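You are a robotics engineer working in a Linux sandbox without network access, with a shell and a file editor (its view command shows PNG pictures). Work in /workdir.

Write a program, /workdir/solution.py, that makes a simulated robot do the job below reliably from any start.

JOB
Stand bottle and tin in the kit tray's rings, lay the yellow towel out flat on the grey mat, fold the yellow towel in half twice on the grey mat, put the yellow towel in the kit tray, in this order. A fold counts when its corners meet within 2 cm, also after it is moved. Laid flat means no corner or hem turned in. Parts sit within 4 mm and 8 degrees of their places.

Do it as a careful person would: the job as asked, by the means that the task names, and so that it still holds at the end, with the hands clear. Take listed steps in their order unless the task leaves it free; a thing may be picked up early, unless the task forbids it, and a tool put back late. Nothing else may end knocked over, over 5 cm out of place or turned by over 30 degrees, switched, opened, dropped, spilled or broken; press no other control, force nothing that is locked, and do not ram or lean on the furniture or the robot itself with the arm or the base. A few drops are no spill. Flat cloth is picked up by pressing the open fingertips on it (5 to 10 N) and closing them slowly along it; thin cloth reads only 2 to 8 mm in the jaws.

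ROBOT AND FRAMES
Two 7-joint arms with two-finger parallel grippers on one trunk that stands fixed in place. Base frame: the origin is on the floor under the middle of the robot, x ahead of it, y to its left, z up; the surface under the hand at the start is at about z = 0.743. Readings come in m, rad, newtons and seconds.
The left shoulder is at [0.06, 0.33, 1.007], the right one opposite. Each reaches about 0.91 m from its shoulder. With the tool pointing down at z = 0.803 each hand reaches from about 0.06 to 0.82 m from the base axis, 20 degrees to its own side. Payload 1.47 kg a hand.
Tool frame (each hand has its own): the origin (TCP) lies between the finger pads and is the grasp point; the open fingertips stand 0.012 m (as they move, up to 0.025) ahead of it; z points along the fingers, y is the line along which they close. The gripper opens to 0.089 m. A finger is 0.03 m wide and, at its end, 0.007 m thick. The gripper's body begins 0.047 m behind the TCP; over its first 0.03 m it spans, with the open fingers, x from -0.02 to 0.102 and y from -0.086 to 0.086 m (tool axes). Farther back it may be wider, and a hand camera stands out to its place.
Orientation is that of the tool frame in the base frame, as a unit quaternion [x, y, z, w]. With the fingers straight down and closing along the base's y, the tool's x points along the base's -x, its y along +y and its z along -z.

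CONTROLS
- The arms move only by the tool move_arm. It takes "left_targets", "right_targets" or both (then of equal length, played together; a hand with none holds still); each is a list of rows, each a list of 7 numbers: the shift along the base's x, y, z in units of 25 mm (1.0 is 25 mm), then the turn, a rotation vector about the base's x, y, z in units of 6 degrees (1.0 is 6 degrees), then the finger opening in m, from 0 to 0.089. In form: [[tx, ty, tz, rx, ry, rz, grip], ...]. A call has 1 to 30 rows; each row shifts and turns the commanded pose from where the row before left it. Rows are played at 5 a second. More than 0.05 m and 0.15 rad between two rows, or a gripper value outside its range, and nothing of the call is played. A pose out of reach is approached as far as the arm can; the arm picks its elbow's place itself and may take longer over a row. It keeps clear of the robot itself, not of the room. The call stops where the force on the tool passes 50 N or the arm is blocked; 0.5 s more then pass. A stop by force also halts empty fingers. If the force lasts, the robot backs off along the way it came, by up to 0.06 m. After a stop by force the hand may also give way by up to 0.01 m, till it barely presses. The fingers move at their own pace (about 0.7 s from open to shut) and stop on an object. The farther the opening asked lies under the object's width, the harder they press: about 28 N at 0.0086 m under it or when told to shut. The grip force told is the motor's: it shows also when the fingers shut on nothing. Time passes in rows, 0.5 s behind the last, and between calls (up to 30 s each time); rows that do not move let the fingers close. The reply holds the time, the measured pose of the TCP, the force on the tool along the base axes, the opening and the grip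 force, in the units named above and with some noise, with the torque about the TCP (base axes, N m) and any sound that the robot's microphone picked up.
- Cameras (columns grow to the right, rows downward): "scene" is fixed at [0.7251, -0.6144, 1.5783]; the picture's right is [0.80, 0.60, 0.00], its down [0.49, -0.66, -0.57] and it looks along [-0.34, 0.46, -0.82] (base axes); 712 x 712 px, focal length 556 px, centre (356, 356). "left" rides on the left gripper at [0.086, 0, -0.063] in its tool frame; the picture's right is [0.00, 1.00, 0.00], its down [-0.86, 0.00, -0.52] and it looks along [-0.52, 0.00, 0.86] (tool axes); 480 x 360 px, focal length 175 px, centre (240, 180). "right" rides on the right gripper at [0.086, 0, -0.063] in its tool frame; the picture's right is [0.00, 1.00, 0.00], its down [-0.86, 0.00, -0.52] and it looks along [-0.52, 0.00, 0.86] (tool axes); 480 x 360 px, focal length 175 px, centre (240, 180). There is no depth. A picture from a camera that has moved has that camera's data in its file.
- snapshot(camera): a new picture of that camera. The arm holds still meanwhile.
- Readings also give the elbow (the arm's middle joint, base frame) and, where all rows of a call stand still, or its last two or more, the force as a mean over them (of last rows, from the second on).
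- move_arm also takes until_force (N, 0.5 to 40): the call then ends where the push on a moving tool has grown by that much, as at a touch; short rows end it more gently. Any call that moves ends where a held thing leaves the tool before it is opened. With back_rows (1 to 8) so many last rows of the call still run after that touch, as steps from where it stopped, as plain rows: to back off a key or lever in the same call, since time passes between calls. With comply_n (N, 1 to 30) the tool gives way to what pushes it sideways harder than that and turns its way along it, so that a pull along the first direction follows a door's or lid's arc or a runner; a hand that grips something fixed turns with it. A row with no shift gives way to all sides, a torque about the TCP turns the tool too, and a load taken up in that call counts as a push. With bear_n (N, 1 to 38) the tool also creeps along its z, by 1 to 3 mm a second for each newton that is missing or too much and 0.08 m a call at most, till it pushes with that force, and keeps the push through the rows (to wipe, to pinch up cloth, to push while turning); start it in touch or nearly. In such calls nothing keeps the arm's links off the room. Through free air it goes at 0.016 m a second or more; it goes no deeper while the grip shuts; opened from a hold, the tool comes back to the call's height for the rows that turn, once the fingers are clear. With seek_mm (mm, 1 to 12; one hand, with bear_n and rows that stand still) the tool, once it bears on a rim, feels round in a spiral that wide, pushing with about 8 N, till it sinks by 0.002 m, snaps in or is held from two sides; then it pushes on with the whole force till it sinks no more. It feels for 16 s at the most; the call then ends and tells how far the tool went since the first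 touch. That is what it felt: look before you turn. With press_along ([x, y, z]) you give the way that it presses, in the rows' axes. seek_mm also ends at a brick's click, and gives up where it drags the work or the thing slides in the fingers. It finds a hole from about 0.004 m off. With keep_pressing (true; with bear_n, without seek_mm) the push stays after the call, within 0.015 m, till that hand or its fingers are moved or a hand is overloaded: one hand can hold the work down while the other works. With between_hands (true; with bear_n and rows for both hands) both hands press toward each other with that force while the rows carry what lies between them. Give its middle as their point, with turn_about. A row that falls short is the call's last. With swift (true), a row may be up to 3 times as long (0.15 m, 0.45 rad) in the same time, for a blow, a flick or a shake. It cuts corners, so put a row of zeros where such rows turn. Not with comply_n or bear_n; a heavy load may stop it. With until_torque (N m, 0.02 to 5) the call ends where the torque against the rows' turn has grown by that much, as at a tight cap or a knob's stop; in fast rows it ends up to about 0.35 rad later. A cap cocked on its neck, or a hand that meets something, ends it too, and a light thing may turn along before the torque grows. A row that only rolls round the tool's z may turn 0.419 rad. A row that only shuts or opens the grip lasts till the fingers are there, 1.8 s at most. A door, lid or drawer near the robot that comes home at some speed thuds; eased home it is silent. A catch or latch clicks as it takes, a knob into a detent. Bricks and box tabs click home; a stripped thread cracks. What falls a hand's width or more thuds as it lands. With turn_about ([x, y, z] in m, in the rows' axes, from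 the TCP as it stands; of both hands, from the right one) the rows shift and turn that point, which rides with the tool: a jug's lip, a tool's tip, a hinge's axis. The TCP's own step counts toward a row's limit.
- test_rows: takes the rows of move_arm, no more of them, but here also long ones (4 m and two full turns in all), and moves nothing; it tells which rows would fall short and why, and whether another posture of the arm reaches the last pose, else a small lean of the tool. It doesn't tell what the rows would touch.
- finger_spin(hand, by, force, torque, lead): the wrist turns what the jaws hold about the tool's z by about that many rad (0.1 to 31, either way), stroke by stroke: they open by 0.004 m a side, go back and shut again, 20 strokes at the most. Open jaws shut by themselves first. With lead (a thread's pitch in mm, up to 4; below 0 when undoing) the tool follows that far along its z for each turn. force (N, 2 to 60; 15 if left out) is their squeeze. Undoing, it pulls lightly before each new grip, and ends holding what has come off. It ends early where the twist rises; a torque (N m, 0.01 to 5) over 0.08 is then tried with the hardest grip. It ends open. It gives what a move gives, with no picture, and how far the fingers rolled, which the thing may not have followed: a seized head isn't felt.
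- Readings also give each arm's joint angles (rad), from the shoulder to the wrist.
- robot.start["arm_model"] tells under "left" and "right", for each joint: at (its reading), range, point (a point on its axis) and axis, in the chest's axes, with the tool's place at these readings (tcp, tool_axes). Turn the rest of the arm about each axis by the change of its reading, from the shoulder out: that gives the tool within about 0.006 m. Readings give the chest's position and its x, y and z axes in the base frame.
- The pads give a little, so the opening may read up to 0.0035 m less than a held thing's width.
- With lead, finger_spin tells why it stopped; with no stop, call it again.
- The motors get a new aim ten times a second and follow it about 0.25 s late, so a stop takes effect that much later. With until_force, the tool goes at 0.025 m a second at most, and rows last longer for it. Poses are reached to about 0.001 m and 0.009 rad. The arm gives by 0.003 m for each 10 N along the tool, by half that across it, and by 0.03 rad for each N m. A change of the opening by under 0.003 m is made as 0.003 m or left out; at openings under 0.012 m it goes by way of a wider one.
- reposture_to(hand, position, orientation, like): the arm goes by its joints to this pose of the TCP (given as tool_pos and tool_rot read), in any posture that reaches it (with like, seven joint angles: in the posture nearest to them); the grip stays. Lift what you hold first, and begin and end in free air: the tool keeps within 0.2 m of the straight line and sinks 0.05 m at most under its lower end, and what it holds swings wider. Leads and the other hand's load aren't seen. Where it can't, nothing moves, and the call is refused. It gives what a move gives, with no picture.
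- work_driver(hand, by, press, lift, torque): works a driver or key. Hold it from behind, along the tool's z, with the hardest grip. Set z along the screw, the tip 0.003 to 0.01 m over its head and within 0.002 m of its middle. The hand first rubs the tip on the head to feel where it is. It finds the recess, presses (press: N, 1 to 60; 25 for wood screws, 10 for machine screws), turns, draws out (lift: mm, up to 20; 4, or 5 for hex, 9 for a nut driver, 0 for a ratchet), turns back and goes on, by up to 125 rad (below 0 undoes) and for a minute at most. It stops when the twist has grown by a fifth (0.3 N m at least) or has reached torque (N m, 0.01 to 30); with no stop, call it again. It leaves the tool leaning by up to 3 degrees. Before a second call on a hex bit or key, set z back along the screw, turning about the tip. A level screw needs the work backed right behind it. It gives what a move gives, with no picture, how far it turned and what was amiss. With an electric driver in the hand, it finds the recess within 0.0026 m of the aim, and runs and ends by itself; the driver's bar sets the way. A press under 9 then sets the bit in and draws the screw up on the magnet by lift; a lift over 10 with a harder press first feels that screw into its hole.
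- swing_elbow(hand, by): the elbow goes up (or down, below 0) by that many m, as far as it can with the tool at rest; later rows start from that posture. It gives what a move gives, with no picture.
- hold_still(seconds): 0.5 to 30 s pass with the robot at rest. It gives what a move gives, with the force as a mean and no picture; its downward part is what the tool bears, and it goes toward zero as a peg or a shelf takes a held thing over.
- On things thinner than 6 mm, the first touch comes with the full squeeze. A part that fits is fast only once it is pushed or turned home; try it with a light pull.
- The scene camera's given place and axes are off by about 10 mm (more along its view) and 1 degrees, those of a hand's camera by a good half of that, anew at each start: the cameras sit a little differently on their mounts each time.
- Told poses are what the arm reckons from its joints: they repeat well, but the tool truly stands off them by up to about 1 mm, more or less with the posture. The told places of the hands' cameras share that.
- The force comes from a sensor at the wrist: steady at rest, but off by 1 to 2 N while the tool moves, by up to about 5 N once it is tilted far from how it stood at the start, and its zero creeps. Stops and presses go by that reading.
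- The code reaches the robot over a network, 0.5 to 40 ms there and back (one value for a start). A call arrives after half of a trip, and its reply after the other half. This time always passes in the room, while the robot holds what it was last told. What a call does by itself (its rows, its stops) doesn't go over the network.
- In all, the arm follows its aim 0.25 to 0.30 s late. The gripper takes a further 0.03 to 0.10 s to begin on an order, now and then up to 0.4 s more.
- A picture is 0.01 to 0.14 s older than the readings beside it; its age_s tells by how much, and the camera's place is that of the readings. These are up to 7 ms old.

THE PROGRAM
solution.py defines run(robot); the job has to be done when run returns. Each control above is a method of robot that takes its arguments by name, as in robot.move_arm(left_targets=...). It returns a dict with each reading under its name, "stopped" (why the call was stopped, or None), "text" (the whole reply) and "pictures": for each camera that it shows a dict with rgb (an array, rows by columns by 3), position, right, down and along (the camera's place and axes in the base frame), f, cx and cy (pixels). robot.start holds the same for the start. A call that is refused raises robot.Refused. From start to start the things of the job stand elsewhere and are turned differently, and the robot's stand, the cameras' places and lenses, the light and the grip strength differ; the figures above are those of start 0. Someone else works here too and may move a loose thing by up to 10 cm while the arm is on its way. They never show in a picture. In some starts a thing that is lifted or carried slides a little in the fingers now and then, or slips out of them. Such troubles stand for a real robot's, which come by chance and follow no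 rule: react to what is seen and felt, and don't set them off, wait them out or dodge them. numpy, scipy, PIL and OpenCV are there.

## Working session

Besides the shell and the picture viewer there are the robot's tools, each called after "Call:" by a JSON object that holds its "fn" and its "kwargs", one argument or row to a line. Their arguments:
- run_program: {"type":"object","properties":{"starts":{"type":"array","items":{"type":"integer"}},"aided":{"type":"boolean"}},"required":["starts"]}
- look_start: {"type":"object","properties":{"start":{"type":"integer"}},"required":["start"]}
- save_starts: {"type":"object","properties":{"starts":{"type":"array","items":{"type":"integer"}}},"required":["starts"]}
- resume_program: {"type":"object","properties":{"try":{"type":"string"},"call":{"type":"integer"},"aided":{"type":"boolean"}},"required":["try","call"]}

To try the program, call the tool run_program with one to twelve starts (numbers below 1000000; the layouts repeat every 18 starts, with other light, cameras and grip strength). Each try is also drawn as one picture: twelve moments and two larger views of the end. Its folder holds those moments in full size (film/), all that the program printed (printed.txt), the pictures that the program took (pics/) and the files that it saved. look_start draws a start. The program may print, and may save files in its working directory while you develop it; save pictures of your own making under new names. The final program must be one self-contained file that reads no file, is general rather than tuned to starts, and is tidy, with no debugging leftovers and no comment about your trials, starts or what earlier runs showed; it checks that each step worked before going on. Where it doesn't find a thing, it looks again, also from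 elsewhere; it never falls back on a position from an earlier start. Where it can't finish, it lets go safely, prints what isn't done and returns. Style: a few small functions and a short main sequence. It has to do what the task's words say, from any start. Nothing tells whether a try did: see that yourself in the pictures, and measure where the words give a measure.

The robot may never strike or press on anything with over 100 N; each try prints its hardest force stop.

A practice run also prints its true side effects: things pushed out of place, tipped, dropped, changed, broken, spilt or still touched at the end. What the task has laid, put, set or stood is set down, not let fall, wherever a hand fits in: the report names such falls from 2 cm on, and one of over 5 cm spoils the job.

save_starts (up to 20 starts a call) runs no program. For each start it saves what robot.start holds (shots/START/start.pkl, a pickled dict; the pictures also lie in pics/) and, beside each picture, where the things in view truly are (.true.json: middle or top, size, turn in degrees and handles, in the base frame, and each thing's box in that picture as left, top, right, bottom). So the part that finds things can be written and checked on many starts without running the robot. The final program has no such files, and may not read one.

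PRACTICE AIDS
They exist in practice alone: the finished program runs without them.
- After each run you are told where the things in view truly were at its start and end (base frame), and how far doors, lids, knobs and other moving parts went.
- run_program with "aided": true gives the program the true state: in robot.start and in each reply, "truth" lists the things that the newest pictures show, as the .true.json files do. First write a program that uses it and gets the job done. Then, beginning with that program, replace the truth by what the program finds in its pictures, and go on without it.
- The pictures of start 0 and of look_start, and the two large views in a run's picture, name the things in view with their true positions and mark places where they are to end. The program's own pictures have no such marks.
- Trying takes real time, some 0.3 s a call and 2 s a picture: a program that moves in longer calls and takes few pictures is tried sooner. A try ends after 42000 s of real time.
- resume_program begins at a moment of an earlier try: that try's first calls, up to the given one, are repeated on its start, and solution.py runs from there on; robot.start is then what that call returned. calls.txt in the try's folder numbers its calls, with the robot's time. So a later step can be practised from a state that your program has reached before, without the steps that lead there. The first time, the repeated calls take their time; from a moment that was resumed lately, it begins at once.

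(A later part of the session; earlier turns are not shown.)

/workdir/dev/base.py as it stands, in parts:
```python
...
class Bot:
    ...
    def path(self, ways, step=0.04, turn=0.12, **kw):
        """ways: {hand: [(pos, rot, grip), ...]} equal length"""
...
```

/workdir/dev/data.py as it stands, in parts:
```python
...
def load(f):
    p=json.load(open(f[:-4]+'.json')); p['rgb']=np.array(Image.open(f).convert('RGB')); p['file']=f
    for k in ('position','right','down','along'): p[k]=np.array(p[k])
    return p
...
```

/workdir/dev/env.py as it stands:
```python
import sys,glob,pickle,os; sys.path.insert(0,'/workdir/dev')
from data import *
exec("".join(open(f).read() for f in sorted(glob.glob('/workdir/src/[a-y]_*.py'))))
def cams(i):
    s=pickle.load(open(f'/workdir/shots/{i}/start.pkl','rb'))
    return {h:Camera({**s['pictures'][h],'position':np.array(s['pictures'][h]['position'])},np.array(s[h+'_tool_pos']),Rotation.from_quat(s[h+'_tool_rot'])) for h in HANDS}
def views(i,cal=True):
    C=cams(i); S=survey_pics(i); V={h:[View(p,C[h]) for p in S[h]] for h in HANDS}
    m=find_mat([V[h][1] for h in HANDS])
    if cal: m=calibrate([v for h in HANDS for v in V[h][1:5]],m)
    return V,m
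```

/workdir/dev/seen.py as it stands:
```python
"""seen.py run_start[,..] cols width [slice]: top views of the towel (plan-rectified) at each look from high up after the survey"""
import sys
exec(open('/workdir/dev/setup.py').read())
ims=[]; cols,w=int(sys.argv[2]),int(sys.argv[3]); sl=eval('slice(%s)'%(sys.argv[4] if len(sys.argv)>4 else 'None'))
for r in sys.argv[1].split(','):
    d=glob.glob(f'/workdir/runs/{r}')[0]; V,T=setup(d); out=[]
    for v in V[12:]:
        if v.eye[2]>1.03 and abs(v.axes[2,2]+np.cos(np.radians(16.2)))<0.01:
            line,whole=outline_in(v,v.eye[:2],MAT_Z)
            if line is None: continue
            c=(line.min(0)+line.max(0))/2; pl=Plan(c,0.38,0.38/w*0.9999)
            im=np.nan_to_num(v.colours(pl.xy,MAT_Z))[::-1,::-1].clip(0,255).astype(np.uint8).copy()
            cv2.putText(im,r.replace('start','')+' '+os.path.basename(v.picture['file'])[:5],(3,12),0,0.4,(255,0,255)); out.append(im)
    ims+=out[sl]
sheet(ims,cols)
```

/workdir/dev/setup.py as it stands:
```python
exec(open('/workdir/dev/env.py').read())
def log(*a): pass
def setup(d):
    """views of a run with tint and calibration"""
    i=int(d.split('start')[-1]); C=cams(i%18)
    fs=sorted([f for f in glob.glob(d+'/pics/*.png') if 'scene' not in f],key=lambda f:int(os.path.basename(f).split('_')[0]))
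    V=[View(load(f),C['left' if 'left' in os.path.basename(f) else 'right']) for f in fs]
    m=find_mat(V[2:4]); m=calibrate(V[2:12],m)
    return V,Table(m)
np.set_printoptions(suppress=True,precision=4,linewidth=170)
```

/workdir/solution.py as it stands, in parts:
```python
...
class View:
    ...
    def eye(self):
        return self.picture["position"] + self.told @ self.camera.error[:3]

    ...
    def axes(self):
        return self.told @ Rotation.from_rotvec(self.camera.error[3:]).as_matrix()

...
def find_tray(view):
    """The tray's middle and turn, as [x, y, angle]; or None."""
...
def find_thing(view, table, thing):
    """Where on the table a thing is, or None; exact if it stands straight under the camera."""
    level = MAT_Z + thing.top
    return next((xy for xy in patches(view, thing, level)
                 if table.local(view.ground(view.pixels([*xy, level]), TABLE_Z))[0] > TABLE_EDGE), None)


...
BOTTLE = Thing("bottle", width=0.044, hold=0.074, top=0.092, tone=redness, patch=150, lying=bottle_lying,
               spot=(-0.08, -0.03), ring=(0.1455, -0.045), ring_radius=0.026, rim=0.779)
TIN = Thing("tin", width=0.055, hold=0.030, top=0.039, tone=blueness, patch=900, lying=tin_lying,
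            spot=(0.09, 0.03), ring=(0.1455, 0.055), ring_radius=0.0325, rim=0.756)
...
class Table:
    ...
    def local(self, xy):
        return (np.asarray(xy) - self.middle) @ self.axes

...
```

View /tmp/a.png

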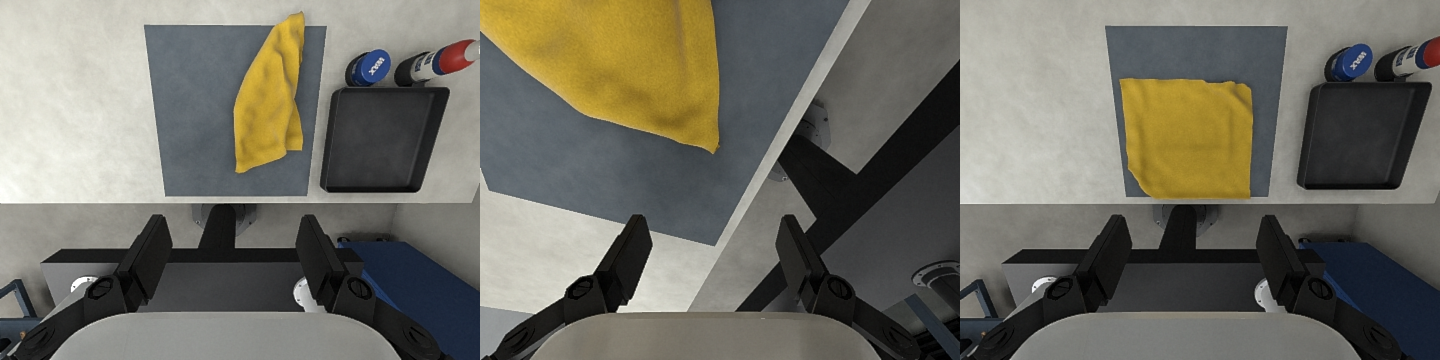

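```bash
cd /workdir; for r in 106 110; do echo run $r; for d in runs/${r}_start*; do echo -n "$(basename $d | sed 's/.*start//') $(date -u -r $d/solution.py +%H:%M)-$(date -u -r $d/film.png +%H:%M); "; done; echo; done
cat > dev/z4.py <<'E'
import sys
exec(open('/workdir/dev/setup.py').read())
from multiprocessing import Pool
def one(d):
    V,T=setup(d)
    ts=[t for t in (find_tray(v) for v in V[12:] if 'right' in os.path.basename(v.picture['file']) and v.eye[2]>1.03) if t is not None]
    return d[14:], int(1000*np.linalg.norm(ts[-1][:2]-ts[0][:2])) if ts else None
ds=sorted(d for g in sys.argv[1:] for d in glob.glob(f'/workdir/runs/{g}_start*'))
with Pool(6) as P: print(P.map(one,ds))
E
timeout 500 python3 dev/z4.py 100 101 106 110
```

```text
run 106
138 21:04-00:00; 139 21:04-00:00; 140 21:04-00:00; 141 21:04-00:00; 142 21:04-00:00; 143 21:04-00:00; 144 21:04-00:00; 145 21:04-00:00; 146 21:04-00:00; 147 21:04-00:00; 148 21:04-00:00; 149 21:04-00:00; 
run 110
150 01:04-00:00; 151 01:04-00:00; 152 01:04-00:00; 153 01:04-00:00; 154 01:04-00:00; 155 01:04-00:00; 156 01:05-00:00; 157 01:04-00:00; 158 01:04-00:00; 159 01:04-00:00; 160 01:05-00:00; 161 01:05-00:00; 
[('100_start78', 0), ('100_start79', 8), ('100_start80', 377), ('100_start81', 384), ('100_start82', 0), ('100_start83', 1), ('100_start84', 380), ('100_start85', 0), ('100_start86', 384), ('100_start87', 398), ('100_start88', 382), ('100_start89', 382), ('101_start100', 0), ('101_start101', 5), ('101_start90', 392), ('101_start91', 8), ('101_start92', 0), ('101_start93', 1), ('101_start94', 1), ('101_start95', 389), ('101_start96', 0), ('101_start97', 0), ('101_start98', 384), ('101_start99', 1), ('106_start138', 0), ('106_start139', 1), ('106_start140', 0), ('106_start141', 395), ('106_start142', 373), ('106_start143',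 383), ('106_start144', 15), ('106_start145', 0), ('106_start146', 0), ('106_start147', 0), ('106_start148', 1), ('106_start149', 0), ('110_start150', 4), ('110_start151', 0), ('110_start152', 1), ('110_start153', 0), ('110_start154', 7), ('110_start155', 0), ('110_start156', 38), ('110_start157', 0), ('110_start158', 384), ('110_start159', 390), ('110_start160', 374), ('110_start161', 388)]
```

```bash
cd /workdir; timeout 300 python3 dev/seen.py 110_start150,110_start160,110_start153,110_start157 12 155; cp /tmp/a.png /tmp/seen_rest.png; for s in 150 151 152 153 154 155 156 157 158 159 160 161; do echo -n "$s:"; python3 - <<E
import glob,json,os,numpy as np
fs=sorted(glob.glob('/workdir/runs/110_start$s/pics/*.json'),key=lambda f:int(os.path.basename(f).split('_')[0]))
z=[json.load(open(f)).get('position',[0,0,0])[2] for f in fs if 'scene' not in f][12:]
print(sum(abs(h-1.0)<0.012 for h in z),end='  ')
E
done
```

```text
150:10  151:7  152:8  153:9  154:8  155:8  156:7  157:9  158:9  159:9  160:8  161:10  
```

```bash
cd /workdir; for r in 100 101 106 107 110; do echo -n "run $r: "; ls -ld --time-style=+%H:%M runs/${r}_start* | awk '{printf "%s ",$6}'; echo; ls -l --time-style=+%H:%M runs/${r}_start*/calls.txt runs/${r}_start*/printed.txt | awk '{printf "%s ",$6}'; echo;  ls -l --time-style=+%H:%M runs/${r}_start*/solution.py | awk '{printf "%s ",$6}'; echo; done; ls -l --time-style=+%H:%M runs/110_start151/pics | tail -3; ls -l --time-style=+%H:%M runs/110_start156/pics | tail -3
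```

```text
run 100: 16:51 16:17 16:52 17:07 16:40 16:20 16:26 16:22 17:20 16:18 16:49 16:19 
00:00 15:48 00:00 15:48 00:00 15:48 00:00 15:48 00:00 15:49 00:00 15:48 00:00 15:48 00:00 15:48 00:00 15:48 00:00 15:48 00:00 15:49 00:00 15:49 
15:48 15:48 15:48 15:48 15:49 15:48 15:48 15:48 15:48 15:48 15:49 15:49 
run 101: 18:20 18:20 18:18 18:07 18:02 18:10 18:31 18:45 18:05 18:03 18:04 18:30 
00:00 17:34 00:00 17:33 00:00 17:34 00:00 17:33 00:00 17:34 00:00 17:34 00:00 17:34 00:00 17:33 00:00 17:33 00:00 17:33 00:00 17:34 00:00 17:33 
17:34 17:33 17:34 17:33 17:34 17:34 17:34 17:33 17:33 17:33 17:34 17:33 
run 106: 22:28 21:42 21:36 21:50 21:56 21:50 21:22 21:35 21:33 21:55 22:18 21:33 
00:00 21:04 00:00 21:04 00:00 21:04 00:00 21:04 00:00 21:04 00:00 21:04 00:00 21:21 00:00 21:04 00:00 21:04 00:00 21:04 00:00 21:04 00:00 21:04 
21:04 21:04 21:04 21:04 21:04 21:04 21:04 21:04 21:04 21:04 21:04 21:04 
run 107: 23:24 23:26 23:25 23:24 23:23 23:26 23:25 23:22 23:27 23:27 23:24 23:26 
00:00 23:08 00:00 23:25 00:00 23:08 00:00 23:23 00:00 23:08 00:00 23:25 00:00 23:25 00:00 23:09 00:00 23:27 00:00 23:26 00:00 23:23 00:00 23:25 
23:08 23:08 23:08 23:08 23:08 23:08 23:08 23:09 23:09 23:09 23:08 23:08 
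run 110: 02:32 01:40 01:36 01:52 01:40 01:37 04:52 01:48 01:37 01:39 02:41 01:39 
00:00 01:05 00:00 01:04 00:00 01:04 00:00 01:04 00:00 01:05 00:00 01:04 00:00 01:05 00:00 01:04 00:00 01:04 00:00 01:04 00:00 01:05 00:00 01:05 
01:04 01:04 01:04 01:04 01:04 01:04 01:05 01:04 01:04 01:04 01:05 01:05 
-rw-r--r-- 1 agent agent 205566 00:00 370_right.png
-rw-r--r-- 1 agent agent    197 00:00 378_right.json
-rw-r--r-- 1 agent agent 204886 00:00 378_right.png
-rw-r--r-- 1 agent agent 225091 00:00 988_left.png
-rw-r--r-- 1 agent agent    201 00:00 999_left.json
-rw-r--r-- 1 agent agent 231745 00:00 999_left.png
```

View /tmp/seen_rest.png

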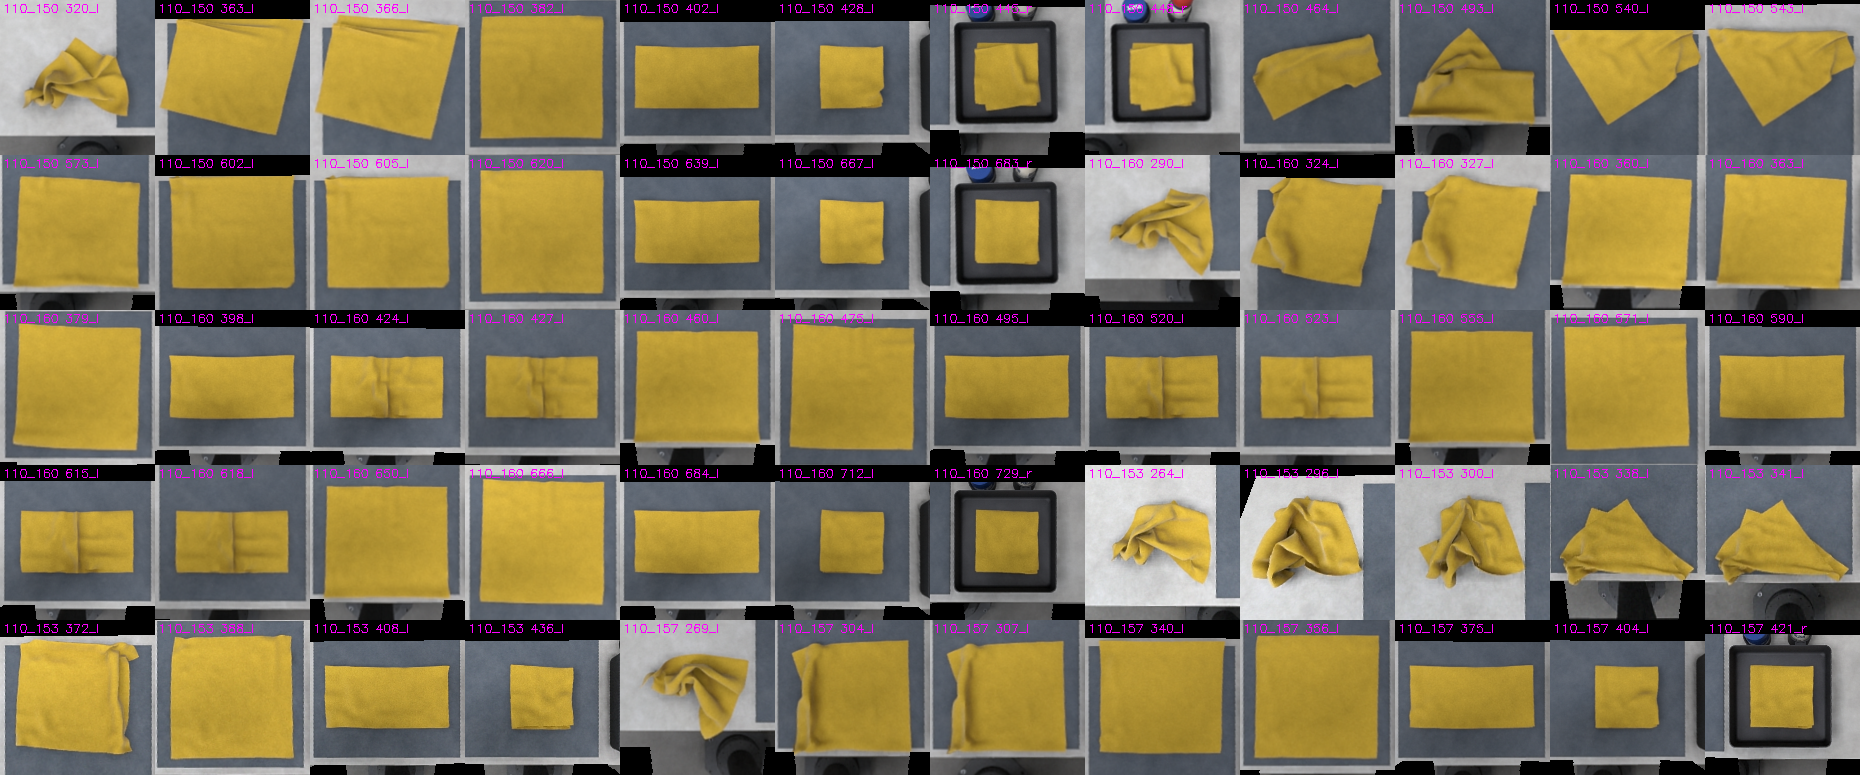

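```bash
cd /workdir; cat > dev/z5.py <<'E'
import sys
exec(open('/workdir/dev/setup.py').read())
from multiprocessing import Pool
def one(s):
    V,T=setup(f'/workdir/runs/110_start{s}'); out=[]
    for v in V[12:]:
        n=os.path.basename(v.picture['file'])
        if v.eye[2]>1.1 and abs(v.axes[2,2]+np.cos(np.radians(16.2)))<0.01: break
        if abs(v.eye[2]-1.0)<0.012:
            for th in (BOTTLE,TIN):
                p=find_thing(v,T,th)
                if p is not None and np.linalg.norm(p-v.eye[:2])<0.02:
                    out.append(f"{n[:3]}{th.name[0].upper()}{(T.local(p)*100).round().astype(int).tolist()}".replace(' ',''))
    return f"{s} "+' '.join(out)
with Pool(6) as P: print('\n'.join(P.map(one,range(150,162))))
E
timeout 500 python3 dev/z5.py
python3 - <<'E'
import numpy as np
C={150:[[.474,-.391,.748],[.476,-.394,.745],[.477,-.391,.746],[.478,-.388,.746]],151:[[.361,-.255,.749],[.371,-.247,.745],[.368,-.246,.746],[.365,-.245,.748]],152:[[.329,-.293,.746],[.329,-.293,.748],[.329,-.294,.75],[.332,-.297,.745]],153:[[.379,-.192,.749],[.378,-.195,.745],[.376,-.192,.747],[.381,-.19,.748]],154:[[.422,-.292,.749],[.426,-.296,.745],[.424,-.294,.746],[.424,-.293,.748]],155:[[.323,-.296,.75],[.328,-.3,.745],[.328,-.297,.746],[.324,-.297,.748]],156:[[.435,-.385,.753],[.439,-.382,.745],[.437,-.382,.746],[.438,-.378,.754]],157:[[.477,-.343,.747],[.478,-.344,.748],[.477,-.342,.75],[.48,-.347,.745]],158:[[.33,-.342,.749],[.333,-.348,.745],[.333,-.342,.746],[.33,-.342,.748]],159:[[.325,-.39,.749],[.327,-.397,.745],[.326,-.393,.746],[.327,-.391,.748]],160:[[.322,-.291,.749],[.325,-.293,.745],[.323,-.29,.746],[.324,-.289,.748]],161:[[.377,-.343,.749],[.383,-.347,.745],[.382,-.344,.746],[.379,-.343,.748]]}
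print({s:round(1000*np.linalg.norm(np.array(c)[:,None]-np.array(c),axis=2).max()) for s,c in C.items()})
E
cmp solution.py sol_110.py && cmp solution.py runs/110_start150/solution.py && echo "solution.py is the version that ran"; grep -nE "open\(|truth|OPT|log\(" solution.py
```

```text
150 045B[17,23] 064B[16,21] 100B[-7,-3] 112T[9,33] 147T[9,3] 185T[9,-26] 198B[-7,-3] 251B[-7,-3] 272B[-7,-3] 311B[9,-36]
151 047B[25,15] 087B[-8,-3] 100T[19,24] 130T[9,3] 167T[10,-26] 180B[-8,-3] 222B[10,-36]
152 090B[-8,-3] 137T[9,3] 174T[10,-26] 187B[-8,-3] 228B[10,-36]
153 049B[11,33] 068B[10,31] 120T[16,25] 133T[20,29]
154 046B[26,23] 088B[-8,-3] 105T[7,43] 108T[7,43] 147T[9,3] 185T[9,-26] 198B[-8,-3] 236B[9,-36]
155 046B[26,15] 085B[-8,-3] 098T[16,34] 113T[21,41] 150T[9,3] 186T[10,-26] 199B[-8,-3] 240B[10,-36]
156 087B[-8,-3] 140T[9,3] 177T[10,-26] 189B[-8,-3] 231B[10,-36]
157 046B[30,24] 089B[-8,-3] 102T[16,26] 133T[9,3] 152T[9,11] 175T[9,3] 210T[10,-26] 223B[-8,-3] 261B[10,-36]
158 046B[9,42] 049B[9,42] 092B[-8,-3]
159 046B[13,28] 053B[13,28] 089B[-8,-3] 102T[17,43] 119T[17,40] 157T[9,3] 195T[10,-26] 208B[-8,-3] 247B[9,-35]
160 046B[28,24] 089B[-7,-3] 102T[22,32] 137T[10,5] 191T[10,4] 229T[10,-26] 242B[-7,-3] 281B[9,-36]
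161 046B[22,22] 086B[-8,-3] 099T[9,36] 115T[9,35] 130T[9,25] 150T[8,20] 176T[9,3] 212T[10,-26] 225B[-8,-3] 265B[10,-36]
{150: 6, 151: 13, 152: 7, 153: 7, 154: 7, 155: 8, 156: 10, 157: 8, 158: 8, 159: 8, 160: 5, 161: 8}
solution.py is the version that ran
```

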